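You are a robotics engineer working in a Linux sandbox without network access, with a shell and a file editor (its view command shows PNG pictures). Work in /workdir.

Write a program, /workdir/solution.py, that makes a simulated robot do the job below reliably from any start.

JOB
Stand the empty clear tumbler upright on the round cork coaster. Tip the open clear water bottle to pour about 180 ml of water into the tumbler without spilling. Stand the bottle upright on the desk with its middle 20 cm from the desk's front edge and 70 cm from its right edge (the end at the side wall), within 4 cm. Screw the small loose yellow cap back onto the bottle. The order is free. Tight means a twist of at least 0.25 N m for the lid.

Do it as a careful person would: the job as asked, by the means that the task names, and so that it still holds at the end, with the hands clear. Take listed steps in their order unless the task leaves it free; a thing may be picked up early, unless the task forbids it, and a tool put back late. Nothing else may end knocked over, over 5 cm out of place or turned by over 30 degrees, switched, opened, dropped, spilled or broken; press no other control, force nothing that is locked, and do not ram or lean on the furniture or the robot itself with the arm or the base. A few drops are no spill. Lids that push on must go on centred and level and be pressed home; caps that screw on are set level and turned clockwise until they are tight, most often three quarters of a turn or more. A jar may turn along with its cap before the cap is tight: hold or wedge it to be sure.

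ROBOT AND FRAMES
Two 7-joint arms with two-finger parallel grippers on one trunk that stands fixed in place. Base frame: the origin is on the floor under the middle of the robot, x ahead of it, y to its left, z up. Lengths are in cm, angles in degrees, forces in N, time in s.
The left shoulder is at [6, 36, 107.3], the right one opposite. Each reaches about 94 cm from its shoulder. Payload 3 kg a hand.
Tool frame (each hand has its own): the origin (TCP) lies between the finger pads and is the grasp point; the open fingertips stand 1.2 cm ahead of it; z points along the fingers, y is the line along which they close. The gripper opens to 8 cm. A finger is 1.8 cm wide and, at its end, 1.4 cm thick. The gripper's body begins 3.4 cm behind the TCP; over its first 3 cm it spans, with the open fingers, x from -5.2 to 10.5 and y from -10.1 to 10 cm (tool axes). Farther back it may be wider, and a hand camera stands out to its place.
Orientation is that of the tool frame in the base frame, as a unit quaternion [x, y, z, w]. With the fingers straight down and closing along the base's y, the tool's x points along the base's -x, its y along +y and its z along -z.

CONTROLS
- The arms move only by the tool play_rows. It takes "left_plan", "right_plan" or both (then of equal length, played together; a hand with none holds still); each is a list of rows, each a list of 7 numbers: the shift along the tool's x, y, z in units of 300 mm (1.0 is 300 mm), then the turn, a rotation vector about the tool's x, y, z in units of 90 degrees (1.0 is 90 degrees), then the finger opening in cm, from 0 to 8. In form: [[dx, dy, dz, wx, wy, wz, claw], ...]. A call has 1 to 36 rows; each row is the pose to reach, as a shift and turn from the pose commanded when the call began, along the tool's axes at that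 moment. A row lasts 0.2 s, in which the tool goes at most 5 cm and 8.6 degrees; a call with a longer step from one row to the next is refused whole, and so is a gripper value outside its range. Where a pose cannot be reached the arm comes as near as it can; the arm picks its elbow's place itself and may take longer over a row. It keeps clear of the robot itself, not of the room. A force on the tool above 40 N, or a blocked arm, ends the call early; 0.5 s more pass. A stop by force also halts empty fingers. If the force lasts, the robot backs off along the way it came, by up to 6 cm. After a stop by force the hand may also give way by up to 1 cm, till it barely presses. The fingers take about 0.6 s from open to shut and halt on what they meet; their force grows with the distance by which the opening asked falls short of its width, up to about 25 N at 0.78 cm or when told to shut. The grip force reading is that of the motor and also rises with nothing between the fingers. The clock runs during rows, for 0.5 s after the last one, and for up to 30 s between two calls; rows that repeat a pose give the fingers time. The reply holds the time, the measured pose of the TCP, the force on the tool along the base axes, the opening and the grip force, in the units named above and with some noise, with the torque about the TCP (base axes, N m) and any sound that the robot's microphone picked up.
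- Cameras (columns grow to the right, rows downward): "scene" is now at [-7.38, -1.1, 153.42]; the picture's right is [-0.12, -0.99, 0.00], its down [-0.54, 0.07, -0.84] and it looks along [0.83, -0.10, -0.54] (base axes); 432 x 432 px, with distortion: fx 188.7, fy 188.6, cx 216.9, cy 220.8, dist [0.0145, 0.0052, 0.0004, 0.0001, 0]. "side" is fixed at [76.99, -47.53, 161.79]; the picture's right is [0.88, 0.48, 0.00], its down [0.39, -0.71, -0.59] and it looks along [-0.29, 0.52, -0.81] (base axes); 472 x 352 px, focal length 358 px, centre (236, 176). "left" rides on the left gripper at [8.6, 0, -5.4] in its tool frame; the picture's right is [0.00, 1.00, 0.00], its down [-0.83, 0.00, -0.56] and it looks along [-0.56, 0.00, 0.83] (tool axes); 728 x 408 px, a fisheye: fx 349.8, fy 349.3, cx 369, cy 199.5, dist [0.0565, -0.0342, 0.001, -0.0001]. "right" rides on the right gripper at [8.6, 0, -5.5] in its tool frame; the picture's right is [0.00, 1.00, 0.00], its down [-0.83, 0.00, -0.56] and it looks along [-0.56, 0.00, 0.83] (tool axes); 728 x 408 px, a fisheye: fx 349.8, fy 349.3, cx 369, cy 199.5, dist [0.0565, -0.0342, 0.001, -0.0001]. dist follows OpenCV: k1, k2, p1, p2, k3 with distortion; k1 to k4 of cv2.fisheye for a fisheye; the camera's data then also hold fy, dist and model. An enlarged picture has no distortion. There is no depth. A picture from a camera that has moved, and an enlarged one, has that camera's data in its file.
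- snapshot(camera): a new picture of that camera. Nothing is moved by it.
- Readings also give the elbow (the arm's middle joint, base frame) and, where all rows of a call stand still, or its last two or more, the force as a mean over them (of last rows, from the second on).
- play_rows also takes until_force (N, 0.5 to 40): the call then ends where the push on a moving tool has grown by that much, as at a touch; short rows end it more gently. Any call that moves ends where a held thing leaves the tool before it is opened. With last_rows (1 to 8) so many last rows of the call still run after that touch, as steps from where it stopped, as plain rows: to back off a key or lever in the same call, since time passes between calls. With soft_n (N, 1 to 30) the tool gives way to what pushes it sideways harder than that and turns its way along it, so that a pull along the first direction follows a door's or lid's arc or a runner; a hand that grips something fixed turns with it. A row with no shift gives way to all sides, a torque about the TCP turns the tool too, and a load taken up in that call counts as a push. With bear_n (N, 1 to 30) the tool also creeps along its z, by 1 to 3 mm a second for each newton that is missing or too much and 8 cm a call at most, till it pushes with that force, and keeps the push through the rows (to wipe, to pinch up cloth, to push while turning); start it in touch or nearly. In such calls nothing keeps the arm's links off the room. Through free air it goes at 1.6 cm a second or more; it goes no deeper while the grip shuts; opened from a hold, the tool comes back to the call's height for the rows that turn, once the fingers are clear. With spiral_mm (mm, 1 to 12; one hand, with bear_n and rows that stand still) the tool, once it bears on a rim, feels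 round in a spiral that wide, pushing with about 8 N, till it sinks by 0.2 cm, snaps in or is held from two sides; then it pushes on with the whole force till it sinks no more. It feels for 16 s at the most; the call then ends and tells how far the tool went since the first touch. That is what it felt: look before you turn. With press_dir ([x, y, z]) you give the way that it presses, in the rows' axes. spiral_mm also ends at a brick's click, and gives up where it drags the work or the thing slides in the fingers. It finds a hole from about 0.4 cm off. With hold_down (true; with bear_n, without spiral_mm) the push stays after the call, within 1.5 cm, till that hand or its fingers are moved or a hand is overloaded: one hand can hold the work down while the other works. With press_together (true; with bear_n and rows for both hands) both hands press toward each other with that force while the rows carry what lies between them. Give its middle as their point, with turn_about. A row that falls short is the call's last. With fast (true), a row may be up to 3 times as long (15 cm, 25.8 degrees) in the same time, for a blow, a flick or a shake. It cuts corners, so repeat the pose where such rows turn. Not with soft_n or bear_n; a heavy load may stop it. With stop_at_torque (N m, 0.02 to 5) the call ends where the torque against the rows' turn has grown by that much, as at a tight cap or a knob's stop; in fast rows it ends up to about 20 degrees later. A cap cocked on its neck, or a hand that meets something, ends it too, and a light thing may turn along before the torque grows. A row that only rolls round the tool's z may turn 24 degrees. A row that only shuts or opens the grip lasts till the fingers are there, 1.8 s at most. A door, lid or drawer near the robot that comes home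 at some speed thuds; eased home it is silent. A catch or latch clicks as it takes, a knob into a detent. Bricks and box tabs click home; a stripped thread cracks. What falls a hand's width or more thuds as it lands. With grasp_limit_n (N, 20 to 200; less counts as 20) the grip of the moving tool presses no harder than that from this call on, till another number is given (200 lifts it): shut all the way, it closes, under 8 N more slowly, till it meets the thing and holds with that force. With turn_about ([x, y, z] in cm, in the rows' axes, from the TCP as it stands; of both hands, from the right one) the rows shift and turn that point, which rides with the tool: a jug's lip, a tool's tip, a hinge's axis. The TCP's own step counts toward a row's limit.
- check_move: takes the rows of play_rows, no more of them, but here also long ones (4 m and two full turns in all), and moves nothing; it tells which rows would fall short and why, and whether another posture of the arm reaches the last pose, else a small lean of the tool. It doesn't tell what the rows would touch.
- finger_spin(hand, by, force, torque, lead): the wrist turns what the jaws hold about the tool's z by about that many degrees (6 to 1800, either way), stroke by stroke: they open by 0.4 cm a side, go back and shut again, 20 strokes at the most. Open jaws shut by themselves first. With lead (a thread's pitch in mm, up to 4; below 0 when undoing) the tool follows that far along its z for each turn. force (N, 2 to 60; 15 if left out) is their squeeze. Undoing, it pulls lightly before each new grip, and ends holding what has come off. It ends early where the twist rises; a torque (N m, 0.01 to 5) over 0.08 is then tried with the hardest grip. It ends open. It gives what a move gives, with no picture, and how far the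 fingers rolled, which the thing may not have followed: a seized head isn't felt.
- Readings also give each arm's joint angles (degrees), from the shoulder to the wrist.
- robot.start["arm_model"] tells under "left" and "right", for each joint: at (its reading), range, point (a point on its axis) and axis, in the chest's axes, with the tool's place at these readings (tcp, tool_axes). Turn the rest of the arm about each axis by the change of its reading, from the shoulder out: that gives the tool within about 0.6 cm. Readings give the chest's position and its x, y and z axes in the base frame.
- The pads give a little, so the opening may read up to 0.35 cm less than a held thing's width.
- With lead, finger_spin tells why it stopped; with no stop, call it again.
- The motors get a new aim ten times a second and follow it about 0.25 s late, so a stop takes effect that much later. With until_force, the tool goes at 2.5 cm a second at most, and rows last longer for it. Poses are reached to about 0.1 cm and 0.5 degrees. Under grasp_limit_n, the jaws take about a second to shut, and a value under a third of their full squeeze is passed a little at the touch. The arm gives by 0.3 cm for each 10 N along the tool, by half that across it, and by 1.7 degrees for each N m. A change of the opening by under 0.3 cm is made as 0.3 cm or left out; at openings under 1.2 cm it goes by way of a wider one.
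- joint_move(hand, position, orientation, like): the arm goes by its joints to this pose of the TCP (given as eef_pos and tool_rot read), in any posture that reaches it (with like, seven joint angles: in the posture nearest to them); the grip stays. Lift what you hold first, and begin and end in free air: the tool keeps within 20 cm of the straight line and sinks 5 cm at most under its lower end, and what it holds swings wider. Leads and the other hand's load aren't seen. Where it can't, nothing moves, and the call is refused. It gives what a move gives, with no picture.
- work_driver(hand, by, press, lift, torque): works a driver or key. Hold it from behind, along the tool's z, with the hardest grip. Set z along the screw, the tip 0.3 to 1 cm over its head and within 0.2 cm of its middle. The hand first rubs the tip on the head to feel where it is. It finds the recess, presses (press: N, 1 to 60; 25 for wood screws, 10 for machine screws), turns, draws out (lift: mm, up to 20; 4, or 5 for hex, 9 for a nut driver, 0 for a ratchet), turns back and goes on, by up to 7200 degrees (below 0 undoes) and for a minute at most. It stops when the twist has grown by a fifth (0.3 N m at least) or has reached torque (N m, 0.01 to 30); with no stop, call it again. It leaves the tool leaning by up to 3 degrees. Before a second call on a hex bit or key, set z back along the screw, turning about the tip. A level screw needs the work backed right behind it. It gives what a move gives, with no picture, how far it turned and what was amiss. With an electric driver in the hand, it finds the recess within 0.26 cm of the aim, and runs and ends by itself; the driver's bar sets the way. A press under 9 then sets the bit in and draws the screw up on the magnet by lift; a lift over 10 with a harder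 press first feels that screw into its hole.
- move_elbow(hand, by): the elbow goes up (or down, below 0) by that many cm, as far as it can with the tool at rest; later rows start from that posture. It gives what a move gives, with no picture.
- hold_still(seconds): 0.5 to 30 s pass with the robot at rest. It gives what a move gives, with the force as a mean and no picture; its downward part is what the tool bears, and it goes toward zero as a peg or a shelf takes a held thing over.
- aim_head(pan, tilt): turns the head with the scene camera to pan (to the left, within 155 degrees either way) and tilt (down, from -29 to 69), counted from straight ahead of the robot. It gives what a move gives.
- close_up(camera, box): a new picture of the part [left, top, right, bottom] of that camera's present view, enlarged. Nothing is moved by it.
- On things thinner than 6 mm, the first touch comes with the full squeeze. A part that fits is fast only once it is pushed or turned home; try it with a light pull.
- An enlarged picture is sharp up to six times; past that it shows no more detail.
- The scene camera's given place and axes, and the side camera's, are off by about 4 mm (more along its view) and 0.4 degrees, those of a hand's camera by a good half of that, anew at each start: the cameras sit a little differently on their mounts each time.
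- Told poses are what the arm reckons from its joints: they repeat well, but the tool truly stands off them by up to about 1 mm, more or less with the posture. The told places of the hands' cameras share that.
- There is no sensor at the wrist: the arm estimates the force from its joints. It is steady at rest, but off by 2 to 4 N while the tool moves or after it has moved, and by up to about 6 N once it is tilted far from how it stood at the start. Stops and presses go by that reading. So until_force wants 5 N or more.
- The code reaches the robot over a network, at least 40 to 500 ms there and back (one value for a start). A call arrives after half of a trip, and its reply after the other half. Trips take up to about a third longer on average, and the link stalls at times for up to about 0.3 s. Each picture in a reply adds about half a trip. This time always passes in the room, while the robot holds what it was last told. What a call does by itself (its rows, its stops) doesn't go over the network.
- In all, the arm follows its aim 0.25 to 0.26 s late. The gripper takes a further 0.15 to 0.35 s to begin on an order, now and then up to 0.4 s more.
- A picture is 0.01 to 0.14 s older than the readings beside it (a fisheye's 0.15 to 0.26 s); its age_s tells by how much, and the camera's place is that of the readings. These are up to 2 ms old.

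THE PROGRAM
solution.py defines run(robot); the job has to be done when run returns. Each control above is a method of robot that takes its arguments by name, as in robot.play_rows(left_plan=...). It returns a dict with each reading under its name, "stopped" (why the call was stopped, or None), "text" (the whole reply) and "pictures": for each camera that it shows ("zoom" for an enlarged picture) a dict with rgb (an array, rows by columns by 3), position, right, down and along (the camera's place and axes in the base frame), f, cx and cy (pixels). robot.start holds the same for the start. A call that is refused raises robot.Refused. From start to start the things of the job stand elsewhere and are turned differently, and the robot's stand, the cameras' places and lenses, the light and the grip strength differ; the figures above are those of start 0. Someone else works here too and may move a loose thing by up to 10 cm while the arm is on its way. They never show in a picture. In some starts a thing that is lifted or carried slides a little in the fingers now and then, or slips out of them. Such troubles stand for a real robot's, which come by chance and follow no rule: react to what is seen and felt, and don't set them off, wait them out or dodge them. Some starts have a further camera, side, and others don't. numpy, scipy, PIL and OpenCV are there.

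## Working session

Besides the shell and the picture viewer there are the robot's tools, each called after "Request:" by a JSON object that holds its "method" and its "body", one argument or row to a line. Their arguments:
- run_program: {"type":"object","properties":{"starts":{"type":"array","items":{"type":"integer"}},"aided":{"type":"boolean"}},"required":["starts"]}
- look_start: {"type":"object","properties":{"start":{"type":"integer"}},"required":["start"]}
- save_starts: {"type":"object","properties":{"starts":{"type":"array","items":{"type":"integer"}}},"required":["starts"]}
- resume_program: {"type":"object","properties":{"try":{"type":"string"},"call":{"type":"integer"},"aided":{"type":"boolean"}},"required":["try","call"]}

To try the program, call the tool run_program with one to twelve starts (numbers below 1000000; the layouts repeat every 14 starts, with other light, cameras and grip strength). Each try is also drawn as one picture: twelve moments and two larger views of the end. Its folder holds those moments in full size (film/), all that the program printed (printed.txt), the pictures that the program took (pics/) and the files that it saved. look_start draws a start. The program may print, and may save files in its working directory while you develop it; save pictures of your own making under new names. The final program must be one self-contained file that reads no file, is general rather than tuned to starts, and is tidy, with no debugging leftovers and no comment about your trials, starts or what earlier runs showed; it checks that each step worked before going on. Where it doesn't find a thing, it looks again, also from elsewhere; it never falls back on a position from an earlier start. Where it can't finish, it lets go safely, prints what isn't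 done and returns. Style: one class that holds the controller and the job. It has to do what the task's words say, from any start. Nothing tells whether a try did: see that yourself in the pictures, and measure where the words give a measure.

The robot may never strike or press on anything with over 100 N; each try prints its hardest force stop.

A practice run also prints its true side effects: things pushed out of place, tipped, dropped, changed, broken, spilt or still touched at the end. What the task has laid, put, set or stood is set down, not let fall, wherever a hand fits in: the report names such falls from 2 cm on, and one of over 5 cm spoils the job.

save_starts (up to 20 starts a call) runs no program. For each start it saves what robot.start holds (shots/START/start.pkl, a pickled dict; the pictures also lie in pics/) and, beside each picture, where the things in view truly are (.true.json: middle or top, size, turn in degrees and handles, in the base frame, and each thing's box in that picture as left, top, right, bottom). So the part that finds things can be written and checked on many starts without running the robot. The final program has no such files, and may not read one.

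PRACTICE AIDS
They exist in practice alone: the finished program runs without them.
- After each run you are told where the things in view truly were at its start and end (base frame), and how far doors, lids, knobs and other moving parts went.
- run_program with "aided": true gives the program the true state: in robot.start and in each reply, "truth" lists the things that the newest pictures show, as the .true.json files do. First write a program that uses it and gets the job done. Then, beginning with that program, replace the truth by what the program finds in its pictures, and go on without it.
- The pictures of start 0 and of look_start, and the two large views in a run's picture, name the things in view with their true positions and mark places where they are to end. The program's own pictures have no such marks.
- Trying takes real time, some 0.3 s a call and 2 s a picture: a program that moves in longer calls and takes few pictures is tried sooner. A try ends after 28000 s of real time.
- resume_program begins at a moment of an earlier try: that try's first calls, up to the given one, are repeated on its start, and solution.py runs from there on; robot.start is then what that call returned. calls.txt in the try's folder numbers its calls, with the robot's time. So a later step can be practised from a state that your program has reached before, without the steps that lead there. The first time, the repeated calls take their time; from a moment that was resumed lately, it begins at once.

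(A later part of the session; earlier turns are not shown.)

```bash
cd /workdir && cat src/c_control.py src/d_look.py
```

```text
class PouringJob:
    """The controller of the two arms and the job that they do."""

    def __init__(self, robot):
        self.robot = robot
        self.state = robot.start
        self.random = np.random.default_rng(0)
        self.arm = {hand: self.arm_geometry(hand) for hand in OTHER}
        self.pose = {hand: np.array([*self.state[hand + "_eef_pos"], 0.0, 0.0, 0.0]) for hand in OTHER}
        self.commanded = {hand: self.measured(hand) for hand in OTHER}
        self.claw = {hand: 8.0 for hand in OTHER}
        self.load = {hand: None for hand in OTHER}  # name, and foot and axes in the tool frame
        self.place = {}  # the middle of the foot of each thing that stands on the desk
        self.camera_error = {hand: np.zeros(3) for hand in OTHER}  # in the tool frame
        self.front, self.wall, self.goal = 0.0, -100.0, None
        self.room = np.full((1, 1), 100.0)  # for each square cm from the desk's corner on, the distance to clutter
        self.poured = 0.0
        self.cap_is_tight = False

    # Model of the arms

    def arm_geometry(self, hand):
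        """Joints of an arm in the base frame, and the balls that stand for its forearm."""
        model = self.state["arm_model"][hand]
        chest, axes = np.array(self.state["chest position"]), np.array(self.state["chest axes"])
        points, spin = chest + np.array(model["point"]) @ axes, np.array(model["axis"]) @ axes
        spin /= np.linalg.norm(spin, axis=1, keepdims=True)
        limits = np.array(model["range"], float)
        limits[3, 0] = 27.0  # the elbow is straight there
        elbow, wrist = points[3], points[4]
        housing = spin[5] * (1 if hand == "right" else -1)
        back = (elbow - wrist) / np.linalg.norm(elbow - wrist)
        forearm = [(*(wrist + back * b + housing * h), radius) for b, h, radius in
                   ((0, 0, 6), (0, 7.5, 5.5), (9, 7.5, 4.5), (17, 4, 5.5), (25, 0, 7), (39, 0, 9))]
        return {"at": np.array(model["at"]), "points": points, "spin": spin, "limits": limits,
                "tcp": chest + np.array(model["tcp"]) @ axes,
                "axes": self.measured(hand)[1], "forearm": np.array(forearm)}

    def kinematics(self, hand, joints):
        """For rows of joint angles: the TCP, the tool's axes, the Jacobian and the forearm's balls."""
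        arm = self.arm[hand]
        turn, shift = np.tile(np.eye(3), (len(joints), 1, 1)), np.zeros((len(joints), 3))
        points, spins, forearm = [], [], None
        for i, (point, spin) in enumerate(zip(arm["points"], arm["spin"])):
            points.append(turn @ point + shift)
            spins.append(turn @ spin)
            turn = turn @ Rotation.from_rotvec(np.outer(joints[:, i] - arm["at"][i], spin), degrees=True).as_matrix()
            shift = points[-1] - turn @ point
            if i == 4:
                forearm = arm["forearm"][:, :3] @ turn.swapaxes(1, 2) + shift[:, None]
        tcp = turn @ arm["tcp"] + shift
        points, spins = np.stack(points, 1), np.stack(spins, 1)
        jacobian = np.concatenate([np.cross(spins, tcp[:, None] - points), 30 * spins], axis=2).swapaxes(1, 2)
        return tcp, turn @ arm["axes"], jacobian, forearm

    def follow(self, hand, joints, poses, rounds=2):
        """Joint angles that reach the poses with the least motion, as the arm itself does, and what they miss by."""
        goal, limits = turn_of(poses), self.arm[hand]["limits"]
        for remaining in range(rounds, -1, -1):
            tcp, axes, jacobian, _ = self.kinematics(hand, joints)
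            error = np.hstack([poses[:, :3] - tcp, 30 * Rotation.from_matrix(goal @ axes.swapaxes(1, 2)).as_rotvec()])
            if not remaining:
                return joints, np.linalg.norm(error, axis=1)
            gain = np.linalg.solve(jacobian @ jacobian.swapaxes(1, 2) + 0.3 * np.eye(6), error[..., None])
            step = np.degrees(jacobian.swapaxes(1, 2) @ gain)[..., 0]
            step /= np.maximum(1, np.abs(step).max(axis=1, keepdims=True) / 15)
            joints = np.clip(joints + step, limits[:, 0], limits[:, 1])

    def body(self, hand, joints, load, opening):
        """Centres and radii of the balls of a hand, its forearm and, last, its load."""
        tcp, axes, _, forearm = self.kinematics(hand, joints)
        own = hand_balls(opening)
        centres = [own[:, :3] @ axes.swapaxes(1, 2) + tcp[:, None], forearm]
        radii = [own[:, 3], self.arm[hand]["forearm"][:, 3]]
        if load:
            name, foot, thing_axes = load
            balls = thing_balls(name)
            centres.append((balls[:, :3] @ thing_axes.T + foot) @ axes.swapaxes(1, 2) + tcp[:, None])
            radii.append(balls[:, 3])
        return np.concatenate(centres, axis=1), np.concatenate(radii), len(own) + forearm.shape[1]

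    def arm_balls(self, hand, joints=None):
        """The solid balls of an arm, by default as it stands, for the other arm to keep clear of."""
        joints = self.joints(hand) if joints is None else joints
        carried = self.load[hand] if self.load[hand] and self.load[hand][0] not in self.place else None
        centres, radii, _ = self.body(hand, joints[None], carried, self.claw[hand])
        return np.column_stack([centres[0], radii])[radii > 0]

    def clearance(self, centres, radii, own, things, other_arm):
        """The least gap of each body to the desk, the things on it and the other arm."""
        x, y, z = centres[..., 0], centres[..., 1], centres[..., 2] - DESK_TOP
        desk = np.hypot(np.maximum(self.front - x, 0), np.maximum(z, 0)) - radii
        back = np.minimum(np.maximum(self.front + BACK_FROM_FRONT - x, z - BACK_HEIGHT), y - self.wall - 5) - radii
        gaps = [desk[:, 4:own].min(axis=1) + 0.3, back.min(axis=1) + 2]
        for name, foot in things.items():
            beside = np.hypot(x - foot[0], y - foot[1])
            for radius, top in OUTLINES[name]:
                over = z + DESK_TOP - foot[2] - top
                gaps.append((np.maximum(beside - radius, over * (3 if top < 2 else 1)) - radii).min(axis=1))
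        solid = radii > 0
        between = np.linalg.norm(centres[:, solid, None] - other_arm[:, :3], axis=3)
        gaps.append((between - radii[solid, None] - other_arm[:, 3]).min(axis=(1, 2)) - 2)
        return np.min(gaps, axis=0)

    def gap_to_clutter(self, centres, radii):
        cells = np.clip(centres[..., :2] - [self.front, self.wall], 0, np.array(self.room.shape) - 1).astype(int)
        over = centres[..., 2] - DESK_TOP - CLUTTER_HEIGHT
        return (np.maximum(self.room[cells[..., 0], cells[..., 1]], over) - radii).min(axis=1)

    def rehearse(self, hand, paths, ignore=(), jump=True, load=None, opening=None, other_arm=None):
        """Costs of candidate paths (infinite where one does not work) and the joint angles at their ends.

        With jump, the way to a path's first pose only settles the posture and is not checked.
        """
        paths = np.asarray(paths, float)
        count, limits = len(paths), self.arm[hand]["limits"]
        start, joints = np.tile(self.pose[hand], (count, 1)), np.tile(self.joints(hand), (count, 1))
        load = load or self.load[hand]
        opening = self.claw[hand] if opening is None else opening
        other_arm = self.arm_balls(OTHER[hand]) if other_arm is None else other_arm
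        things = {name: foot for name, foot in self.place.items() if name not in ignore}
        works, least = np.ones(count, bool), np.full((3, count), np.inf)
        for leg in range(paths.shape[1]):
            way = paths[:, leg] - start
            checked = leg > 0 or not jump
            size = max(np.linalg.norm(way[:, :3], axis=1).max() / 2.5, np.abs(way[:, 3:]).sum(axis=1).max() / 8)
            steps = max(1, math.ceil(size if checked else size / 2))
            for step in range(1, steps + 1):
                live = np.flatnonzero(works)
                if not len(live):
                    break
                poses = start[live] + way[live] * step / steps
                angles, miss = self.follow(hand, joints[live], poses, 2 if step < steps else 4)
                joints[live] = angles
                if checked or step == steps:
                    centres, radii, own = self.body(hand, angles, load, opening)
                    margin = np.minimum(angles - limits[:, 0], limits[:, 1] - angles).min(axis=1)
                    gap = self.clearance(centres, radii, own, things, other_arm)
                    least[:, live] = np.minimum(least[:, live], [margin, gap, self.gap_to_clutter(centres, radii)])
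                    works[live] = (miss < 0.4) & (margin > 3) & (gap > 0.4)
            start = paths[:, leg]
        cramped, close, cluttered = np.maximum([[25], [4], [3]] - least, 0)
        cost = 2 * (cramped / 20) ** 2 + 3 * (close / 3.5) ** 2 + 0.8 * np.minimum(cluttered, 8)
        return np.where(works, cost, np.inf), joints

    # Moves

    def measured(self, hand):
        return np.array(self.state[hand + "_eef_pos"]), Rotation.from_quat(self.state[hand + "_tool_rot"]).as_matrix()

    def joints(self, hand):
        return np.array(self.state[hand + "_joint angles"])

    def resume_from_reading(self, hand):
        """Take over the pose in which the robot itself has left a hand."""
        position, axes = self.commanded[hand] = self.measured(hand)
        pose = self.pose[hand] = np.concatenate([position, self.pose[hand][3:]])
        if pose[4] == 0:
            pose[3] += Rotation.from_matrix(axes @ turn_of(pose).T).as_rotvec(degrees=True)[2]

    def play(self, hand, poses, **options):
        """Run through the poses in one call; tells why it was stopped, if it was."""
        poses = np.asarray(poses, float)
        position, axes = self.commanded[hand]
        shifts = (poses[:, :3] - position) @ axes / 30
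        turns = Rotation.from_matrix(axes.T @ turn_of(poses)).as_rotvec(degrees=True) / 90
        rows = np.column_stack([shifts, turns, np.full(len(poses), self.claw[hand])])
        self.state = self.robot.play_rows(**{hand + "_plan": rows.tolist()}, **options)
        position, axes = self.measured(hand)
        poses = np.vstack([self.pose[hand], poses])
        errors = Rotation.from_matrix(axes @ turn_of(poses).swapaxes(1, 2)).as_rotvec()
        misses = np.linalg.norm(poses[:, :3] - position, axis=1) + 20 * np.linalg.norm(errors, axis=1)
        stopped = self.state["stopped"] or ("the arm fell short" if misses[-1] > 1.5 else None)
        if stopped or "bear_n" in options:
            self.pose[hand] = poses[np.argmin(misses)]
            self.resume_from_reading(hand)
        else:
            # Readings jitter and commands drift: the belief lies between the two.
            self.pose[hand] = poses[-1]
            self.commanded[hand] = (poses[-1, :3] + 0.4 * (position - poses[-1, :3]),
                                    Rotation.from_rotvec(0.4 * errors[-1]).as_matrix() @ turn_of(poses[-1]))
        return stopped

    def move(self, hand, goal, speed=15.0, turn_rate=26.0):
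        """A straight, eased move."""
        start = self.pose[hand]
        way = goal - start
        count = max(2, math.ceil(5 * max(np.linalg.norm(way[:3]) / speed, np.abs(way[3:]).sum() / turn_rate)))
        parts = math.ceil(count / 36)
        time = np.linspace(0, 1, math.ceil(count / parts) + 1)[1:]
        for part in range(parts):
            stopped = self.play(hand, start + np.outer((part + time * time * (3 - 2 * time)) / parts, way))
            if stopped:
                raise Setback(stopped)

    def feel_down(self, hand, height, beyond=0.0, speed=1.5):
        """Lower the TCP to a height, or that much beyond, until it touches; tells how far above the height it stays.

        The force is only an estimate, so an early touch counts only if it is felt twice.
        """
        goal, before = shifted(self.pose[hand], UP * (height - beyond - self.pose[hand][2])), np.inf
        while True:
            count = min(36, max(2, math.ceil(5 * abs(self.pose[hand][2] - goal[2]) / speed)))
            touched = self.play(hand, np.linspace(self.pose[hand], goal, count + 1)[1:], until_force=6)
            left = self.pose[hand][2] - height
            if not touched or left < 0.3 or before - left < 0.3:
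                return left
            before = left

    def travel(self, hand, goal, **options):
        if not self.try_travel(hand, goal, **options):
            raise Setback(f"the {hand} hand finds no clear way")

    def try_travel(self, hand, goal, ignore=(), speed=15.0, climb=25.0):
        """Go to a pose by the cheapest clear way that rises by climb at the most; tells whether there is one."""
        start = self.pose[hand]
        paths = [[start, start, goal]]
        for height in max(start[2], goal[2]) + np.linspace(0, climb, 6):
            paths.append([shifted(end, UP * (height - end[2])) for end in (start, goal)] + [goal])
        fair = self.rehearse(hand, [[start], [goal]], ignore)[0].max() + 0.7
        for more in (0, 150, 400):
            paths += [self.detour(start, goal, climb) for _ in range(more)]
            cost, _ = self.rehearse(hand, paths, ignore, jump=False)
            if cost.min() < fair:
                break
        if not np.isfinite(cost.min()):
            return False
        legs = np.diff(np.array([[start] + path for path in paths]), axis=1)
        for pose in paths[np.argmin(cost + np.linalg.norm(legs[..., :3], axis=2).sum(axis=1) / 30)]:
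            if np.abs(pose - self.pose[hand]).max() > 0.02:
                self.move(hand, pose, speed)
        return True

    def detour(self, start, goal, climb):
        """A path to the goal by way of two random poses."""
        spread = self.random.uniform(3, 16)
        path = [start + (goal - start) * share for share in np.sort(self.random.uniform(-0.3, 1.3, 2)).clip(0, 1)]
        for pose in path:
            pose[[0, 1, 3]] += self.random.normal(0, spread, 3)
            pose[2] += self.random.uniform(0, climb) * self.random.integers(2)
        return path + [goal]

    def set_claw(self, hand, opening):
        """Open or shut the fingers and wait for them; tells the opening that they reach."""
        self.claw[hand] = opening
        self.state = self.robot.play_rows(**{hand + "_plan": [[0, 0, 0, 0, 0, 0, opening]] * 5})
        return self.state[hand + "_opening"]

    # Looking

    def photograph(self, hand, box=None):
        """A picture from a hand's camera, or an enlarged part of one."""
        reply = self.robot.close_up(camera=hand, box=box) if box else self.robot.snapshot(camera=hand)
        picture = dict(reply["pictures"]["zoom" if box else hand])
        picture["position"] = picture["position"] + self.measured(hand)[1] @ self.camera_error[hand]
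        return picture

    def box_around(self, picture, point, half):
        middle = np.clip(project(picture, point), half, np.array(picture["rgb"].shape[1::-1]) - half)
        return np.concatenate([middle - half, middle + half]).round().tolist()

    def calibrate(self, hand):
        """Find out from the open finger pads where a camera truly sits; gives the picture."""
        self.set_claw(hand, 8.0)
        picture = self.photograph(hand)
        tcp, axes = self.measured(hand)
        seen, score = locate(picture, CUES["pads"], tcp, (1.0, 1.0, 1.0), 0.09, axes.T)
        if score > LEAST_SCORE["pads"]:
            self.camera_error[hand] += axes.T @ (tcp - seen)
            picture["position"] += tcp - seen
        return picture

    def find_desk(self, pictures):
        """Find the desk's front and right edge, and from them the bottle's place; tells whether they show."""
        turns = [np.array([heading(yaw), heading(yaw + 90), UP]) for yaw in np.arange(-8, 8.1, 0.5)]
        fits = [(*locate(picture, CUES["front edge"], np.array([60, 0, DESK_TOP]), (20, 0, 0), 0.4, axes), axes)
                for picture in pictures for axes in turns]
        front, front_score, axes = max(fits, key=lambda fit: fit[1])
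        corner, score = locate(pictures[-1], CUES["right edge"], front - axes[1] * 80, (0, 25, 0), 0.4, axes)
        if front_score > LEAST_SCORE["front edge"] and score > LEAST_SCORE["right edge"]:
            self.front, self.wall = front[0], corner[1]
            self.goal = corner + np.array([GOAL_FROM_FRONT, GOAL_FROM_RIGHT, 0]) @ axes
        return self.goal is not None

    def find(self, pictures, name, known=None):
        """The foot of a thing near its known place or anywhere on the desk; None if the pictures don't show it."""
        looks = "closed bottle" if name == "bottle" and self.cap_is_tight else name
        middle, reach = ([self.front + 23, -8], (22, 50, 0)) if known is None else (known[:2], (12, 12, 0))
        foot, score = locate_in_all(pictures, CUES[looks], np.array([*middle, DESK_TOP]), reach)
        if name == "tumbler" and "coaster" in self.place and apart(foot, self.place["coaster"]) < COASTER_RADIUS:
            foot, score = locate_in_all(pictures, CUES[looks], foot + UP * COASTER_HEIGHT, (1.5, 1.5, 0))
        expected = known is not None and apart(foot, known) < 1.5
        return foot if score > LEAST_SCORE[looks] * (0.7 if expected else 1.0) else None

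    def look(self, hand, *names):
        """Measure the named things anew and note any other that has been moved; tells whether those were seen."""
        picture = self.photograph(hand)
        eye, missing = picture["position"], set(names)
        for name, known in self.place.items():
            steep = eye[2] - known[2] - OUTLINES[name][-1][1] / 2 > 0.8 * apart(eye, known)
            foot = self.find([picture], name, known) if steep or name in names else None
            if foot is None:
                continue
            missing.discard(name)
            if apart(foot, known) > (1.3 if name in names else 2.0):
                self.place[name] = foot
            elif name in names and name != "coaster":  # its soft outline is measured no better from close by
                sight = (known - eye) * [1, 1, 0] / apart(known, eye)
                self.place[name] = foot if steep else foot - sight * (sight @ (foot - known))
        return not missing

    def look_from_afar(self, hand, name):
        self.rest(hand)
        if not self.look(hand, name):
            raise Setback(f"the {name} is no longer where it was seen")

    def survey(self):
        """Find the desk, the things of the job and the clutter, from the rest poses and if need be from elsewhere."""
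        pictures = [self.calibrate(hand) for hand in ("left", "right")]
        missing = ["coaster", "tumbler", "bottle"] + ["cap"] * (not self.cap_is_tight)
        lookouts = iter(LOOKOUTS)
        while True:
            if self.goal is not None or self.find_desk(pictures):
                for name in missing[:]:
                    foot = self.find(pictures, name, self.place.get(name))
                    foot = self.find(pictures, name) if foot is None else foot
                    if foot is not None:
                        self.place[name] = foot
                        missing.remove(name)
                self.map_clutter(pictures)
            if not missing:
                return
            if not any(self.try_travel("right", lookout) for lookout in lookouts):
                self.place = {name: foot for name, foot in self.place.items() if name not in missing}
                raise Setback("nowhere to be seen: " + ", ".join(missing))
            pictures.append(self.photograph("right"))

    def map_clutter(self, pictures):
        """Whatever hides the bare desk in all pictures, and is no thing of the job, is clutter."""
        cells = np.stack(np.meshgrid(self.front + np.arange(BACK_FROM_FRONT), self.wall + np.arange(160),
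                                     [DESK_TOP + 4], indexing="ij"), axis=-1)[:, :, 0]
        views = np.array([sample(channel(picture, "bare"), project(picture, cells)) for picture in pictures])
        taken = ~(views > 0.5).any(axis=0) & np.isfinite(views).any(axis=0)
        for foot in self.place.values():
            taken &= apart(cells, foot) > 9
        taken = cv2.morphologyEx(np.uint8(taken), cv2.MORPH_OPEN, np.ones((5, 5), np.uint8), borderValue=0)
        self.room = cv2.distanceTransform(1 - taken, cv2.DIST_L2, 5)
```

```bash
cd /workdir && cat src/e_handle.py src/f_job.py
```

```text
    # Taking things and putting them down

    def grips(self, hand, name):
        """Ways to hold a thing, as pitch, roll and the load that the hand then has."""
        if hand == "left":
            ways = [(90, 180, [BOTTLE_GRIP_SHORT, 0, -BOTTLE_GRIP_HEIGHT])]
        elif name != "tumbler":
            below = CAP_TIGHT if name == "bottle" else 0.0  # the closed bottle is taken by its cap
            ways = [(pitch, 0, [0, 0, -below - heading(pitch) @ [FINGERTIP, 0.9, 0] - 0.15]) for pitch in (0, 12, 21)]
        else:
            ways = [(pitch, 0, [0, side * (RIM_RADIUS - 0.1), depth - TUMBLER_HEIGHT]) for side in (-1, 1)
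                    for pitch, depth in ((0, 2.1), (10, 1.9), (-10, 1.9), (20, 1.4), (-20, 1.4), (25, 1.1))]
        axes = [turn_of([0, 0, 0, 0, pitch, roll]).T for pitch, roll, _ in ways]
        return [(pitch, roll, (name, back @ foot, back)) for (pitch, roll, foot), back in zip(ways, axes)]

    def stand_offs(self, hand, name, grip):
        """The poses on the way in to a grip, from each of which the thing is looked at."""
        if hand == "left":
            return [shifted(grip, UP * up - heading(grip[3]) * back) for back, up in ((13, 12), (7, 0))]
        return [shifted(grip, UP * up) for up in ((10, 3) if name == "cap" else (13, 4.5))]

    def plan_put(self, hand, grip, spots, ignore=(), other_arm=None):
        """Poses that stand a load on the spots, with their costs."""
        pitch, roll, load = grip
        poses = np.array([pose_with(spot, load[1], yaw, pitch, roll) for spot in spots for yaw in YAWS[hand]])
        paths = [[self.stand_offs(hand, load[0], pose)[-1], shifted(pose, UP * CARRY_HEIGHT), pose] for pose in poses]
        return poses, self.rehearse(hand, paths, (load[0], *ignore), True, load, OPENINGS[hand, load[0]], other_arm)[0]

    def plan_take(self, hand, name, spots=None, ignore=(), level=False):
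        """The best cost, grip and way in for taking a thing, so that it can also be stood on one of the spots."""
        best = (np.inf, None, None)
        for grip in self.grips(hand, name)[:1 if level else None]:
            pitch, roll, load = grip
            poses = [pose_with(self.place[name], load[1], yaw, pitch, roll) for yaw in YAWS[hand]]
            paths = np.array([self.stand_offs(hand, name, pose) + [pose] for pose in poses])
            cost, _ = self.rehearse(hand, paths, (name, *ignore), opening=OPENINGS[hand, name])
            cost += np.abs(paths[:, 0, 3] - self.pose[hand][3]) / 200 + abs(pitch) % 90 / 40
            if spots is not None and cost.min() < best[0]:
                cost += self.plan_put(hand, grip, spots, ignore, NO_ARM)[1].min()
            if cost.min() < best[0]:
                best = (cost.min(), grip, paths[np.argmin(cost)])
        return best

    def take(self, hand, name, spots=None, ignore=(), level=False):
        """Close in on a thing, looking at it on the way, and grip it."""
        for _ in range(ATTEMPTS):
            _, grip, path = self.plan_take(hand, name, spots, ignore, level)
            if grip is None:
                raise Setback(f"the {hand} hand can't get at the {name}")
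            self.travel(hand, path[0])
            if self.close_in(hand, name, path):
                break
        else:
            raise Setback(f"the {name} does not stay in one place")
        low, high = GRIPPED[hand, name]
        if not low < self.set_claw(hand, 0.0) < high:
            self.set_claw(hand, OPENINGS[hand, name])
            self.back_off(hand, name)
            raise Setback(f"the grip missed the {name}")
        position, axes = self.measured(hand)
        _, planned, thing_axes = grip[2]
        foot = axes.T @ (self.place.pop(name) - position)
        foot[1] = planned[1] * (1 - TUMBLER_SWING / RIM_RADIUS)  # the fingers centre what they grip
        self.load[hand] = (name, foot, thing_axes)

    def close_in(self, hand, name, path):
        """Follow the way in, corrected by each look; tells whether the thing was still there."""
        planned = self.place[name]
        self.set_claw(hand, OPENINGS[hand, name])
        for stage in (1, 2):
            seen = self.look(hand, name)
            shift = self.place[name] - planned
            if not seen or np.linalg.norm(shift) > 2.0:
                self.move(hand, path[0])
                if not seen:
                    self.look_from_afar(hand, name)
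                return False
            if stage == 1:
                self.move(hand, shifted(path[1], shift), speed=10)
        way = path[-1, :3] - path[-2, :3]
        self.move(hand, shifted(path[-1], shift - way * 0.8), speed=6)
        if hand == "left":
            self.move(hand, shifted(path[-1], shift), speed=4)
        elif self.feel_down(hand, path[-1, 2] + shift[2]) > 0.5:
            self.move(hand, path[0])
            return False
        return True

    def holds(self, hand):
        name = self.load[hand][0]
        low, high = GRIPPED[hand, name]
        return low < self.state[hand + "_opening"] < high

    def foot_of_load(self, hand):
        position, axes = self.measured(hand)
        return position + axes @ self.load[hand][1]

    def correct_load(self, hand, foot):
        position, axes = self.measured(hand)
        self.load[hand] = (self.load[hand][0], axes.T @ (foot - position), self.load[hand][2])

    def lift(self, hand):
        """Raise the load just clear of the desk and make sure that it came along."""
        self.move(hand, shifted(self.pose[hand], UP * (DESK_TOP + CARRY_HEIGHT - self.foot_of_load(hand)[2])), speed=3)
        if not self.holds(hand):
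            raise Setback(f"the {self.load[hand][0]} slipped out")

    def carry(self, hand, spots, extra=0.0, ignore=()):
        """Carry the load low over the desk to the best of the spots; tells that spot."""
        _, _, _, yaw, pitch, roll = self.pose[hand]
        poses, cost = self.plan_put(hand, (pitch, roll, self.load[hand]), spots, ignore)
        cost += np.repeat(np.broadcast_to(extra, len(spots)), len(YAWS[hand])) + np.abs(poses[:, 3] - yaw) / 100
        for choice in np.argsort(cost)[:4]:
            if np.isfinite(cost[choice]):
                spot = spots[choice // len(YAWS[hand])]
                if self.carry_to(hand, shifted(poses[choice], UP * (DESK_TOP + CARRY_HEIGHT - spot[2]))):
                    return spot
        raise Setback(f"there is no way to carry the {self.load[hand][0]} to its place")

    def carry_to(self, hand, goal):
        """Travel with the load, as low as the things in the way allow; tells whether there was a way."""
        return any(self.try_travel(hand, goal, speed=CARRY_SPEED, climb=climb) for climb in (0.0, 12.0))

    def set_down(self, hand, height):
        """Lower the load until it stands on a surface at that height."""
        self.feel_down(hand, self.pose[hand][2] - (self.foot_of_load(hand)[2] - height), beyond=1.5)
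        if not self.holds(hand):
            raise Setback(f"the {self.load[hand][0]} slipped out")
        self.place[self.load[hand][0]] = np.array([*self.foot_of_load(hand)[:2], height])

    def let_go(self, hand):
        name = self.load[hand][0]
        self.set_claw(hand, OPENINGS[hand, name])
        self.load[hand] = None
        self.back_off(hand, name)

    def back_off(self, hand, name):
        """Draw the open fingers straight away from a thing, then farther where there is room."""
        far, near = self.stand_offs(hand, name, self.pose[hand])
        self.move(hand, near, speed=6)
        self.try_travel(hand, far)

    # The steps of the job

    def free_spots(self, xs, ys, gap, apart_from):
        """Points on the desk, xs counted from its front edge, that keep a gap to the given things."""
        spots = [np.array([self.front + x, y, DESK_TOP]) for x in xs for y in ys]
        return [spot for spot in spots
                if all(apart(spot, self.place[name]) > gap for name in apart_from if name in self.place)]

    def park_cap(self, needed):
        """Lay the cap before the right shoulder, clear of the coaster and of the left arm's work."""
        others = ("tumbler", "coaster", "bottle")
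        if self.place["cap"][1] < PARKING_Y + 8 and self.plan_take("right", "cap", level=True)[0] < 3 \
                and apart(self.place["cap"], self.place["coaster"]) > 13:
            return
        spots = self.free_spots((8, 14, 20), PARKING_Y + np.array([4, -2, -8, -14]), 14, others)
        spots = sorted(spots, key=lambda spot: apart(spot, [self.front + 12, PARKING_Y]))[:4]
        if not needed and (not spots or self.plan_take("right", "cap", spots)[0] > 4.5):
            return
        if self.load["left"]:
            self.let_go("left")
            self.rest("left")
        self.take("right", "cap", spots)
        self.lift("right")
        self.carry("right", spots, extra=np.arange(len(spots)) * 0.2)
        self.set_down("right", DESK_TOP)
        self.let_go("right")

    def tumbler_is_placed(self):
        return apart(self.place["tumbler"], self.place["coaster"]) < COASTER_RADIUS - TUMBLER_INSIDE[0, 1]

    def place_tumbler(self):
        if self.tumbler_is_placed():
            return
        if not self.cap_is_tight:
            self.park_cap(needed=False)
        self.look("left")
        self.take("right", "tumbler", [self.place["coaster"] + UP * COASTER_HEIGHT], ignore=("coaster",))
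        self.lift("right")
        for _ in range(ATTEMPTS):
            self.look("left")
            spot = self.carry("right", [self.place["coaster"] + UP * COASTER_HEIGHT], ignore=("coaster",))
            if not (self.look("right", "coaster") or self.look("left", "coaster")):
                raise Setback("the coaster is no longer where it was seen")
            if apart(spot, self.place["coaster"]) < 0.5:
                break
        self.set_down("right", DESK_TOP + COASTER_HEIGHT)
        self.let_go("right")
        if not (self.look("right", "tumbler", "coaster") and self.tumbler_is_placed()):
            raise Setback("the tumbler is not seen in the middle of the coaster")

    def turn_left_hand_level(self):
        """Swing the left wrist over, high above the desk, into the posture for gripping from the side."""
        if self.pose["left"][4] != 0:
            return
        self.travel("left", np.array([*REST["left"][:3], 0.0, 0.0, 0.0]))
        orientation = Rotation.from_matrix(turn_of(SIDE_GRIP_POSE)).as_quat()
        self.state = self.robot.joint_move(hand="left", position=SIDE_GRIP_POSE[:3].tolist(),
                                           orientation=orientation.tolist(), like=SIDE_GRIP_POSTURE)
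        self.pose["left"] = SIDE_GRIP_POSE.copy()
        self.resume_from_reading("left")
        if self.state["stopped"]:
            raise Setback(self.state["stopped"])

    def rest(self, hand):
        """Take a hand up and aside, to where its camera overlooks the desk."""
        self.travel(hand, SIDE_GRIP_POSE if hand == "left" and self.pose[hand][4] != 0 else REST[hand])

    def pouring_pose(self, yaw, way, tilt):
        """The left hand's pose with the bottle tilted toward the tumbler; way 1 tips it to the hand's right."""
        _, foot, axes = self.load["left"]
        forward = heading(yaw - 90 * way)
        lip = foot + axes[:, 2] * BOTTLE_HEIGHT + [0, way * MOUTH_RADIUS, 0]
        short = LIP_SHORT + 4.0 * max(0.0, 1 - tilt / 45)
        pose = pose_with(self.place["tumbler"] - forward * short, lip, yaw, 90, 180 + way * max(tilt, AIM_TILT))
        cos, sin, _ = heading(tilt)
        hanging = max(-foot[0] * cos + BOTTLE_RADIUS * sin, math.hypot(10.2 * sin, 5.3 * cos))
        over_rim = self.place["tumbler"][2] + TUMBLER_HEIGHT + 3.0 - (lip[0] - 3.0) * cos
        pose[2], pose[5] = max(DESK_TOP + CARRY_HEIGHT + hanging, over_rim), 180 + way * tilt
        return pose

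    def plan_pour(self):
        """From which side to pour, and the right hand's pose for watching the level meanwhile."""
        sides = list(itertools.product(YAWS["left"], (1, -1)))
        paths = np.array([[self.pouring_pose(*side, tilt) for tilt in (0, 30, AIM_TILT, 75, 95)] for side in sides])
        cost, tilted = self.rehearse("left", paths, ("tumbler", "coaster"), other_arm=NO_ARM)
        upright_cost, upright = self.rehearse("left", paths[:, :1], other_arm=NO_ARM)
        cost += upright_cost / 2 + [(way < 0) * 1.5 + abs(yaw - self.pose["left"][3]) / 150 for yaw, way in sides]
        target = self.place["tumbler"] + UP * 6.0
        views = np.array([pose_with(target - reach * (heading(yaw) * math.cos(dip) - UP * math.sin(dip)),
                                    CAMERA_IN_TOOL, yaw, 90 - CAMERA_LEAN - WATCH_DIP + 4)
                          for yaw in range(-30, 150, 10) for reach in (24, 29, 35)
                          for dip in [math.radians(WATCH_DIP)]])
        eyes = views[:, :3] + turn_of(views) @ CAMERA_IN_TOOL
        sights = eyes[:, None] + (target - eyes)[:, None] * np.linspace(0, 1, 12)[:, None]
        best = (np.inf, None, None)
        for choice in np.argsort(cost)[:5]:
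            if cost[choice] < best[0]:
                pouring = self.arm_balls("left", tilted[choice])
                busy = np.vstack([pouring, self.arm_balls("left", upright[choice]), self.arm_balls("left")])
                total = cost[choice] + self.rehearse("right", views[:, None], other_arm=busy)[0]
                blocking = pouring[np.linalg.norm(pouring[:, :3] - target, axis=1) > 9]
                open_by = (np.linalg.norm(sights[:, :, None] - blocking[:, :3], axis=3) - blocking[:, 3]).min(axis=(1, 2))
                total += np.where(open_by < 4.5, np.inf, apart(eyes, target) / 20)
                total += (1 + turn_of(views)[:, :2, 2] @ heading(sides[choice][0] - 90 * sides[choice][1])[:2] / 0.6) / 2
                if total.min() < best[0]:
                    best = (total.min(), sides[choice], views[np.argmin(total)])
        if best[1] is None:
            raise Setback("no pose is found to pour from")
        return best[1:]

    def pour_water(self):
        if self.poured > POUR_ML - POUR_SLACK:
            return
        self.park_cap(needed=False)
        self.rest("right")
        self.look("right")
        self.turn_left_hand_level()
        self.take("left", "bottle")
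        self.look("right")
        if not self.tumbler_is_placed():
            raise Setback("the tumbler is no longer on the coaster")
        side, view = self.plan_pour()
        self.travel("right", view)
        self.lift("left")
        if not self.carry_to("left", self.pouring_pose(*side, 0)):
            raise Setback("there is no way to carry the bottle to the tumbler")
        self.pour(side)
        self.rest("right")
        self.stand_bottle_for_capping()

    def pour(self, side):
        """Tilt the bottle by ever smaller steps while watching the level, and in the end turn it upright again."""
        try:
            self.tilt_to(side, AIM_TILT, 15)
            view = self.aim_lip()
            kept = bottle_capacity(AIM_TILT)
            while self.poured < POUR_ML - POUR_SLACK:
                rise = 0.0
                while self.poured + rise < POUR_ML:
                    step = np.clip((POUR_ML - 35 - self.poured) / 2.5, 3, 22)
                    kept -= step
                    if kept < (30 if self.poured else 150):
                        raise Setback("no water is seen to flow")
                    self.tilt_to(side, tilt_that_keeps(kept), 8)
                    rise = self.read_level(*view, step)
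                self.tilt_to(side, tilt_that_keeps(kept) - 12, 20)
                self.state = self.robot.hold_still(seconds=1.0)
                self.read_level(*view, 0.0)
                kept += rise
        finally:
            self.tilt_to(side, 0, 20)

    def tilt_to(self, side, tilt, rate):
        """Turn the bottle along its pouring path at up to that many degrees a second."""
        now = (self.pose["left"][5] - 180) * side[1]
        count = min(36, max(3, math.ceil(abs(tilt - now) / rate * 5)))
        poses = np.array([self.pouring_pose(*side, angle) for angle in np.linspace(now, tilt, count + 1)[1:]])
        stopped = self.play("left", poses)
        if stopped:
            raise Setback(stopped)

    def aim_lip(self):
        """Before any water flows, see that the tumbler is still there and how the bottle lies in the fingers.

        Gives the part of the picture that shows the tumbler, and its foot as that picture has it.
        """
        picture, tumbler = self.photograph("right"), self.place["tumbler"]
        tool = self.measured("left")[1]
        along = tool @ self.load["left"][2][:, 2]
        axes = np.array([tool[:, 2], np.cross(along, tool[:, 2]), along])
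        foot, score = locate(picture, CUES["ring"], self.foot_of_load("left"), (2.5, 0, 2.5), 0.15, axes)
        if score > LEAST_SCORE["ring"]:
            self.correct_load("left", foot)
        box = self.box_around(picture, tumbler + UP * 7, 130)
        picture = self.photograph("right", box)
        foot, score = locate(picture, CUES["near rim"] + CUES["tumbler wall"], tumbler, (5, 5, 0), 0.25)
        if score < LEAST_SCORE["tumbler wall"] or apart(foot, tumbler) > 1.8:
            raise Setback("the tumbler is not seen under the lip")
        foot, score = locate(picture, CUES["near rim"], tumbler, (0, 0, 0.4), 0.05)
        return box, foot if score > LEAST_SCORE["near rim"] else tumbler

    def read_level(self, box, foot, step):
        """Update the amount in the tumbler after that much more was tipped out; tells by how much it rose."""
        levels = np.arange(1.75, TUMBLER_HEIGHT - 0.6, 0.03)
        volumes = np.array([tumbler_volume(level) for level in levels])
        scores = match(self.photograph("right", box), CUES["water"], foot + levels[:, None] * UP)
        scores -= 0.12 * ((volumes < self.poured - 10) | (volumes > self.poured + step + 30))
        before = self.poured
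        if scores.max() > LEAST_SCORE["water"]:
            self.poured = volumes[np.argmax(scores)]
        elif self.poured:
            self.poured += step
        return max(self.poured - before, 0.0)

    def stand_bottle_for_capping(self):
        """Stand the bottle where both hands reach it well; the left hand keeps hold of it."""
        spots = self.free_spots((6, 10, 14, 18, 22), range(-22, 16, 4), 11.5, ("coaster", "tumbler", "cap"))
        above = [[pose_with(spot + UP * height, [0, 0, 0], 20, 0) for height in (23, 19)] for spot in spots]
        extra = self.rehearse("right", above, other_arm=NO_ARM)[0]
        self.carry("left", spots, extra + apart(np.array(spots), self.foot_of_load("left")) / 30)
        self.set_down("left", DESK_TOP)
```

```bash
cd /workdir && cat src/g_rest.py dev/aided.py dev/rec.py dev/batch.py build.py
```

```text
    def fit_cap(self):
        if self.cap_is_tight:
            return
        self.park_cap(needed=True)
        if not self.load["left"]:
            self.turn_left_hand_level()
            self.take("left", "bottle")
            self.lift("left")
            self.stand_bottle_for_capping()
        self.set_claw("left", OPENINGS["left", "bottle"])  # lets the bottle settle upright
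        self.set_claw("left", 0.0)
        if not self.holds("left"):
            raise Setback("the left hand has lost the bottle")
        self.take("right", "cap", level=True)
        self.lift("right")
        self.bring_cap_over_neck()
        box = self.box_around(self.photograph("right"), self.foot_of_load("right") - UP, 110)
        if not self.see_cap(box, neck_reach=2.0):
            raise Setback("the cap is not seen over the neck")
        above = self.pose["right"]
        for _ in range(ATTEMPTS):
            if self.seat_cap(box) and self.screw_cap(box):
                self.cap_is_tight = True
                return self.let_go("right")
            self.move("right", shifted(self.pose["right"], UP * (above[2] - self.pose["right"][2])), speed=2)
            self.move("right", above)
        raise Setback("the cap does not go on")

    def bring_cap_over_neck(self):
        """Carry the cap low to the bottle, then up over it, with room for the wrist to turn clockwise."""
        over = self.place["bottle"] + UP * (BOTTLE_HEIGHT + 2.0)
        poses = np.array([pose_with(over, self.load["right"][1], yaw, 0) for yaw in YAWS["right"]])
        down = np.array([0, 0, -2.5, 0, 0, 0])
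        paths = [[pose, pose + down, pose + down - [0, 0, 0, FIRST_TURN, 0, 0]] for pose in poses]
        cost, _ = self.rehearse("right", paths, ("bottle",))
        start, goal = self.pose["right"], poses[np.argmin(cost + np.abs(poses[:, 3] - self.pose["right"][3]) / 200)]
        beside = start + (goal - start) * [1, 1, 0, 1, 0, 0] * max(0.0, 1 - 17 / apart(start, goal))
        if self.rehearse("right", [[beside]], jump=False)[0][0] < 3:
            self.move("right", beside, CARRY_SPEED)
        if not np.isfinite(cost.min()) or not self.try_travel("right", goal, speed=12):
            raise Setback("there is no way to bring the cap over the bottle")
        if not self.holds("right"):
            raise Setback("the cap slipped out")

    def see_cap(self, box, neck_reach=None):
        """Measure the cap between the fingers and, within that reach, the neck; tells whether they show."""
        picture = self.photograph("right", box)
        cap, score = locate(picture, CUES["held cap"], self.foot_of_load("right"), (0.7, 0.7, 1.0), 0.07)
        if score < LEAST_SCORE["held cap"]:
            return False
        if neck_reach:
            foot, score = locate(picture, CUES["collar"], self.place["bottle"], (neck_reach, neck_reach, 0.3), 0.07)
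            if score < LEAST_SCORE["collar"]:
                return False
            self.place["bottle"] = foot
        self.correct_load("right", cap)
        return True

    def cap_on_bottle(self):
        """The middle of the cap's lower edge, counted from the bottle's foot."""
        return self.foot_of_load("right") - self.place["bottle"]

    def seat_cap(self, box):
        """Centre the cap by sight and let it down; tells whether it has dropped over the neck."""
        for gap in (0.8, 0.4):
            self.move("right", shifted(self.pose["right"], UP * (BOTTLE_HEIGHT + gap) - self.cap_on_bottle()), speed=3)
            self.see_cap(box, neck_reach=0.6)
        self.move("right", shifted(self.pose["right"], -self.cap_on_bottle() * [1, 1, 0]))
        self.feel_down("right", self.pose["right"][2] - self.cap_on_bottle()[2] + CAP_SEATED, beyond=0.3, speed=0.8)
        self.see_cap(box, neck_reach=0.6)
        if self.cap_on_bottle()[2] > CAP_SEATED + 0.3:
            self.play("right", [self.pose["right"]] * 10, bear_n=8, spiral_mm=4)
            self.see_cap(box, neck_reach=0.6)
        return self.cap_on_bottle()[2] < CAP_SEATED + 0.3

    def screw_cap(self, box):
        """Start the thread under a light push, then turn until tight; a cap that jams is taken off again."""
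        seated, axis, yaw = self.cap_on_bottle()[2], self.foot_of_load("right"), self.pose["right"][3]
        poses = [pose_with(axis, self.load["right"][1], yaw - turn, 0) for turn in np.linspace(0, FIRST_TURN, 17)[1:]]
        self.play("right", poses, bear_n=5, stop_at_torque=0.3)
        axis = self.foot_of_load("right")
        self.set_claw("right", OPENINGS["right", "cap"])
        self.move("right", shifted(self.pose["right"], (axis - self.measured("right")[0]) * [1, 1, 0]))
        self.correct_load("right", axis)
        firm = self.spin_cap(720, TIGHT_TORQUE)
        self.see_cap(box)
        if firm and self.cap_on_bottle()[2] < seated - (CAP_SEATED - CAP_TIGHT) / 2:
            return True
        self.spin_cap(-540)
        self.set_claw("right", 0.0)
        return False

    def spin_cap(self, angle, torque=1.0):
        """Turn the cap along its thread; tells whether the twist rose to that torque."""
        self.state = self.robot.finger_spin(hand="right", by=angle, lead=math.copysign(THREAD_PITCH_MM, angle),
                                            torque=torque, force=25)
        self.resume_from_reading("right")
        return "torque asked for" in self.state["text"]

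    def bottle_spots(self):
        """The points at the bottle's place that the coaster leaves free, the nearest first."""
        offsets = np.vstack([[0, 0, 0]] + [radius * circle(12) for radius in (1.0, 2.0, 3.0)])
        free = apart(self.goal + offsets, self.place["coaster"]) > COASTER_RADIUS + BOTTLE_RADIUS + 0.8
        return (self.goal + offsets[free])[:4]

    def bottle_is_placed(self):
        miss = apart(self.place["bottle"], self.goal)
        return miss < GOAL_TOLERANCE and any(miss < apart(self.bottle_spots()[:1], self.goal) + 1.5)

    def place_bottle(self):
        """The right hand takes the bottle by its cap before the left one lets go of it."""
        if self.bottle_is_placed():
            return
        spots = self.bottle_spots()
        if not len(spots):
            raise Setback("the coaster lies on the bottle's place")
        self.take("right", "bottle", spots)
        if self.load["left"]:
            self.let_go("left")
            self.rest("left")
        self.lift("right")
        self.look("left")
        self.carry("right", spots, extra=2 * apart(spots, self.goal), ignore=("coaster",))
        self.set_down("right", DESK_TOP)
        self.let_go("right")
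        if not (self.look("right", "bottle") and self.bottle_is_placed()):
            raise Setback("the bottle is not seen at its place")

    def free_hands(self):
        """Stand down whatever a hand still holds and take both hands clear."""
        for hand in ("right", "left"):
            if self.load[hand]:
                name = self.load[hand][0]
                if self.holds(hand) and name not in self.place:
                    foot = self.foot_of_load(hand)
                    spots = self.free_spots(range(6, 30, 4), range(-44, 30, 4), 11.0, tuple(OUTLINES))
                    spots = sorted(spots, key=lambda spot: apart(spot, foot))[:12]
                    self.carry(hand, spots, apart(np.array(spots), foot) / 10)
                    self.set_down(hand, DESK_TOP)
                self.let_go(hand)
            self.rest(hand)

    def open_points(self):
        """What is still to do, as far as was last seen."""
        seen = all(name in self.place for name in ("tumbler", "coaster", "bottle"))
        done = {"stand the tumbler on the coaster": seen and self.tumbler_is_placed(),
                "pour the water": self.poured > POUR_ML - POUR_SLACK,
                "screw the cap on": self.cap_is_tight,
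                "stand the bottle at its place": seen and self.bottle_is_placed()}
        return [point for point, is_done in done.items() if not is_done]

    def work(self):
        """Do what is still open; after a setback, begin again with free hands and a new look at the desk."""
        for rounds_left in range(ROUNDS, -1, -1):
            try:
                self.free_hands()
                self.survey()
                if not rounds_left or not self.open_points():
                    break
                for step in (self.place_tumbler, self.pour_water, self.fit_cap, self.place_bottle):
                    step()
            except (Setback, self.robot.Refused) as setback:
                print("Setback:", setback)
        print("Not done: " + ", ".join(self.open_points()) if self.open_points() else f"Done, with {self.poured:.0f} ml")


def run(robot):
    PouringJob(robot).work()
import sys,pickle,os,time; sys.path[:0]=['/workdir','/workdir/dev']
import numpy as np, job, kin, cam
from job import *
np.set_printoptions(precision=2,suppress=True,linewidth=200)
T0=time.time()
NAMES={'tumbler':'tumbler','coaster':'coaster','bottle':'water bottle','cap':'lid'}
class Recorder:
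    """passes calls on; keeps every picture with the truth"""
    def __init__(s,robot): s._r=robot; s.start=robot.start; s.Refused=robot.Refused; s.n=0; s.tag=''; s.truth=kin.things(robot.start) if 'truth' in robot.start else {}; s.job=None
    def __getattr__(s,name):
        f=getattr(s._r,name)
        def call(**k):
            r=f(**k); s.n+=1
            if r.get('stopped') and 'until_force' not in k: print(f"  [{s.n}] t={r['t']:.0f} {name} stopped: {r['stopped'][:150]}")
            if 'sound' in r['text'] or 'heard' in r['text']: print(f"  [{s.n}]",[l for l in r['text'].split('\n') if 'sound' in l or 'heard' in l])
            if name in('snapshot','close_up'):
                s.seen=kin.things(r) if 'truth' in r else {}; s.truth.update(s.seen); j=s.job
                pic=r['pictures']['zoom' if name=='close_up' else k['camera']]
                ok,enc=cv2.imencode('.png',pic['rgb'][:,:,::-1])
                pickle.dump(dict(calibrated=True,meas={h:j.measured(h) for h in OTHER},poured=j.poured,pic={**pic,'rgb':None,'position':pic['position']+j.measured(k['camera'])[1]@j.camera_error[k['camera']]},png=enc,tag=s.tag,camera=k['camera'],truth={n:s.truth.get(v) for n,v in {**NAMES,'desk':'desk'}.items()},seen=[n for n,v in NAMES.items() if v in s.seen],
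                    state={a:b for a,b in r.items() if a not in('pictures','truth','text')},pose=j.pose,load=j.load,place=j.place,claw=j.claw),open(f'rec_{s.n:03d}.pkl','wb'))
            return r
        return call
def foot_of(t,name):
    if name=='coaster': return np.array([*t.get('top',t.get('centre'))[:2],DESK_TOP])
    return np.array([*t['centre'][:2],t['foot_top_z'][0]])
class Logged(PouringJob):
    def __init__(s,robot):
        super().__init__(Recorder(robot)); s.robot.job=s
    def note(s,*a): print(f"[{s.robot.n}] t={s.state['t']:.0f} w={time.time()-T0:.0f}",*a)
    def take(s,hand,name,*a,**k):
        super().take(hand,name,*a,**k); s.note('took',hand,name,s.pose[hand],s.state[hand+'_opening'])
    def set_down(s,hand,h):
        super().set_down(hand,h); s.note('down',hand,s.foot_of_load(hand),s.state[hand+'_opening'])
class Seeing(Logged):
    """the real program, with a log of how its beliefs compare with the truth"""
    def photograph(s,hand,box=None):
        f=sys._getframe(1); s.robot.tag=f.f_code.co_name+' '+' '.join(f.f_locals.get('names',())); return super().photograph(hand,box)
    def errs(s):
        return {n:tuple((f-foot_of(s.robot.seen[NAMES[n]],n)).round(1).tolist()) for n,f in s.place.items() if NAMES[n] in s.robot.seen}
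    def survey(s):
        super().survey(); d=s.robot.truth.get('desk')
        s.note('survey',{n:f[:2].round(1).tolist() for n,f in s.place.items()},'err',s.errs(),'goal',s.goal[:2],d and s.goal[:2]-d['top'][:2]+[22.5,12])
    def find(s,pictures,name,known=None):
        r=super().find(pictures,name,known)
        if r is not None and known is not None and apart(r,known)>1.3: s.note('MOVED?',name,known,'->',r)
        return r
    def look(s,hand,*names):
        r=super().look(hand,*names); e=s.errs(); s.note('look',hand,names,r,{n:v for n,v in e.items() if n in names or max(map(abs,v))>1}); return r
    def plan_pour(s):
        r=super().plan_pour(); s.note('pour plan',r); return r
    def aim_lip(s):
        a=s.load['left'][1]; r=super().aim_lip(); s.note('aim',s.load['left'][1]-a,r[1]-s.place['tumbler']); s.levels=[]; return r
    def read_level(s,box,foot,step):
        r=super().read_level(box,foot,step); s.levels.append(f"{abs(s.pose['left'][5]-180):.1f}:{s.poured:.0f}")
        if not step: s.note('levels',' '.join(s.levels)); s.levels=[]
        return r
    def see_cap(s,box,neck_reach=None):
        r=super().see_cap(box,neck_reach); t=s.robot.truth; o=None
        if 'lid' in t: o=np.array(t['lid']['centre'])-UP*.66-foot_of(t['water bottle'],'bottle'),t['lid']['tilt'],t['water bottle']['tilt']
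        s.note('cap',r,s.cap_on_bottle(),'true',o,'load',s.load['right'][1]); return r
    def spin_cap(s,*a):
        r=super().spin_cap(*a); s.note('spin',a,r,s.state['text'][-150:].replace('\n',' | ')); return r
import sys,glob,pickle; sys.path[:0]=['/workdir','/workdir/dev']
import numpy as np, cv2
from cam import *
np.set_printoptions(precision=2,suppress=True,linewidth=200)
def rec(f):
    d=pickle.load(open(f,'rb')); d['pic']['rgb']=cv2.imdecode(d['png'],1)[:,:,::-1].copy(); d['file']=f; d['n']=int(f[-7:-4]); return calib(d)
def recs(pat,tag=None):
    out=[]
    for f in sorted(glob.glob(f'/workdir/runs/{pat if '_' in pat else pat+chr(42)}/rec_*.pkl')):
        t=pickle.load(open(f,'rb'))['tag']
        if tag is None or (tag(t) if callable(tag) else t.startswith(tag)): out.append(rec(f))
    return out
def label(im,t):
    im=np.ascontiguousarray(im); cv2.putText(im,t,(4,14),0,.5,(0,255,255),1); return im
def sheet(ims,cols): return vcat([hcat(ims[i:i+cols]) for i in range(0,len(ims),cols)])
def foot(d,n):
    t=d['truth'][n]
    return np.array([*t.get('top',t.get('centre'))[:2],75. if n=='coaster' else t['foot_top_z'][0]])

_cal={}
def calib(d):
    """corrects the camera place of a record made without calibration"""
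    import job
    from scipy.spatial.transform import Rotation
    if d.get('calibrated') or d['camera'] not in ('left','right'): return d
    n=int(d['file'].split('_start')[1].split('/')[0]); h=d['camera']
    if (n,h) not in _cal:
        st=pickle.load(open(f'/workdir/shots/{n}/start.pkl','rb')); R=Rotation.from_quat(st[h+'_tool_rot']).as_matrix(); t=np.array(st[h+'_eef_pos'])
        f,sc=job.locate(st['pictures'][h],job.CUES['pads'],t,(.9,.9,.9),.08,R.T); _cal[n,h]=R.T@(t-f)
    d['pic']['position']=d['pic']['position']+job.turn_of(d['pose'][h])@_cal[n,h]; d['calibrated']=True; return d
import sys,os; os.environ['OMP_NUM_THREADS']='1'; sys.path[:0]=['/workdir/dev']
from fake import *
from multiprocessing import Pool
RAD=dict(tumbler=4,coaster=5,bottle=3.2,cap=1.6)
def varied(k):
    r=np.random.default_rng(k); lay=LAY[k%14]
    if k<14: return lay
    while True:
        n=r.choice(list(RAD)); a=r.uniform(0,6.283); p=np.array(lay[n])+r.uniform(5,10)*np.array([np.cos(a),np.sin(a)])
        if p[0]>lay['desk'][0]-42.5+RAD[n]+.5 and all(np.linalg.norm(p-lay[o])>RAD[n]+RAD[o]+1.5 for o in RAD if o!=n): return {**lay,n:p.round(1).tolist()}
def one(k): return k,trial(varied(k))
if __name__=='__main__':
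    for a in sys.argv[3:]: exec(a,job.__dict__)
    with Pool(2) as p: res=p.map(one,range(int(sys.argv[1]),int(sys.argv[2])),1)
    bad=[(k,r) for k,r in res if not r.startswith('ok')]
    for k,r in bad: print(k,r[:260],{n:v for n,v in varied(k).items() if v!=LAY[k%14][n]})
    print('failed',len(bad),'of',len(res))
    open('/tmp/batch.txt','w').write('\n'.join(f'{k} {r}' for k,r in res))
import glob
open('/workdir/job.py','w').write(''.join(open(f).read() for f in sorted(glob.glob('/workdir/src/*.py'))))
```

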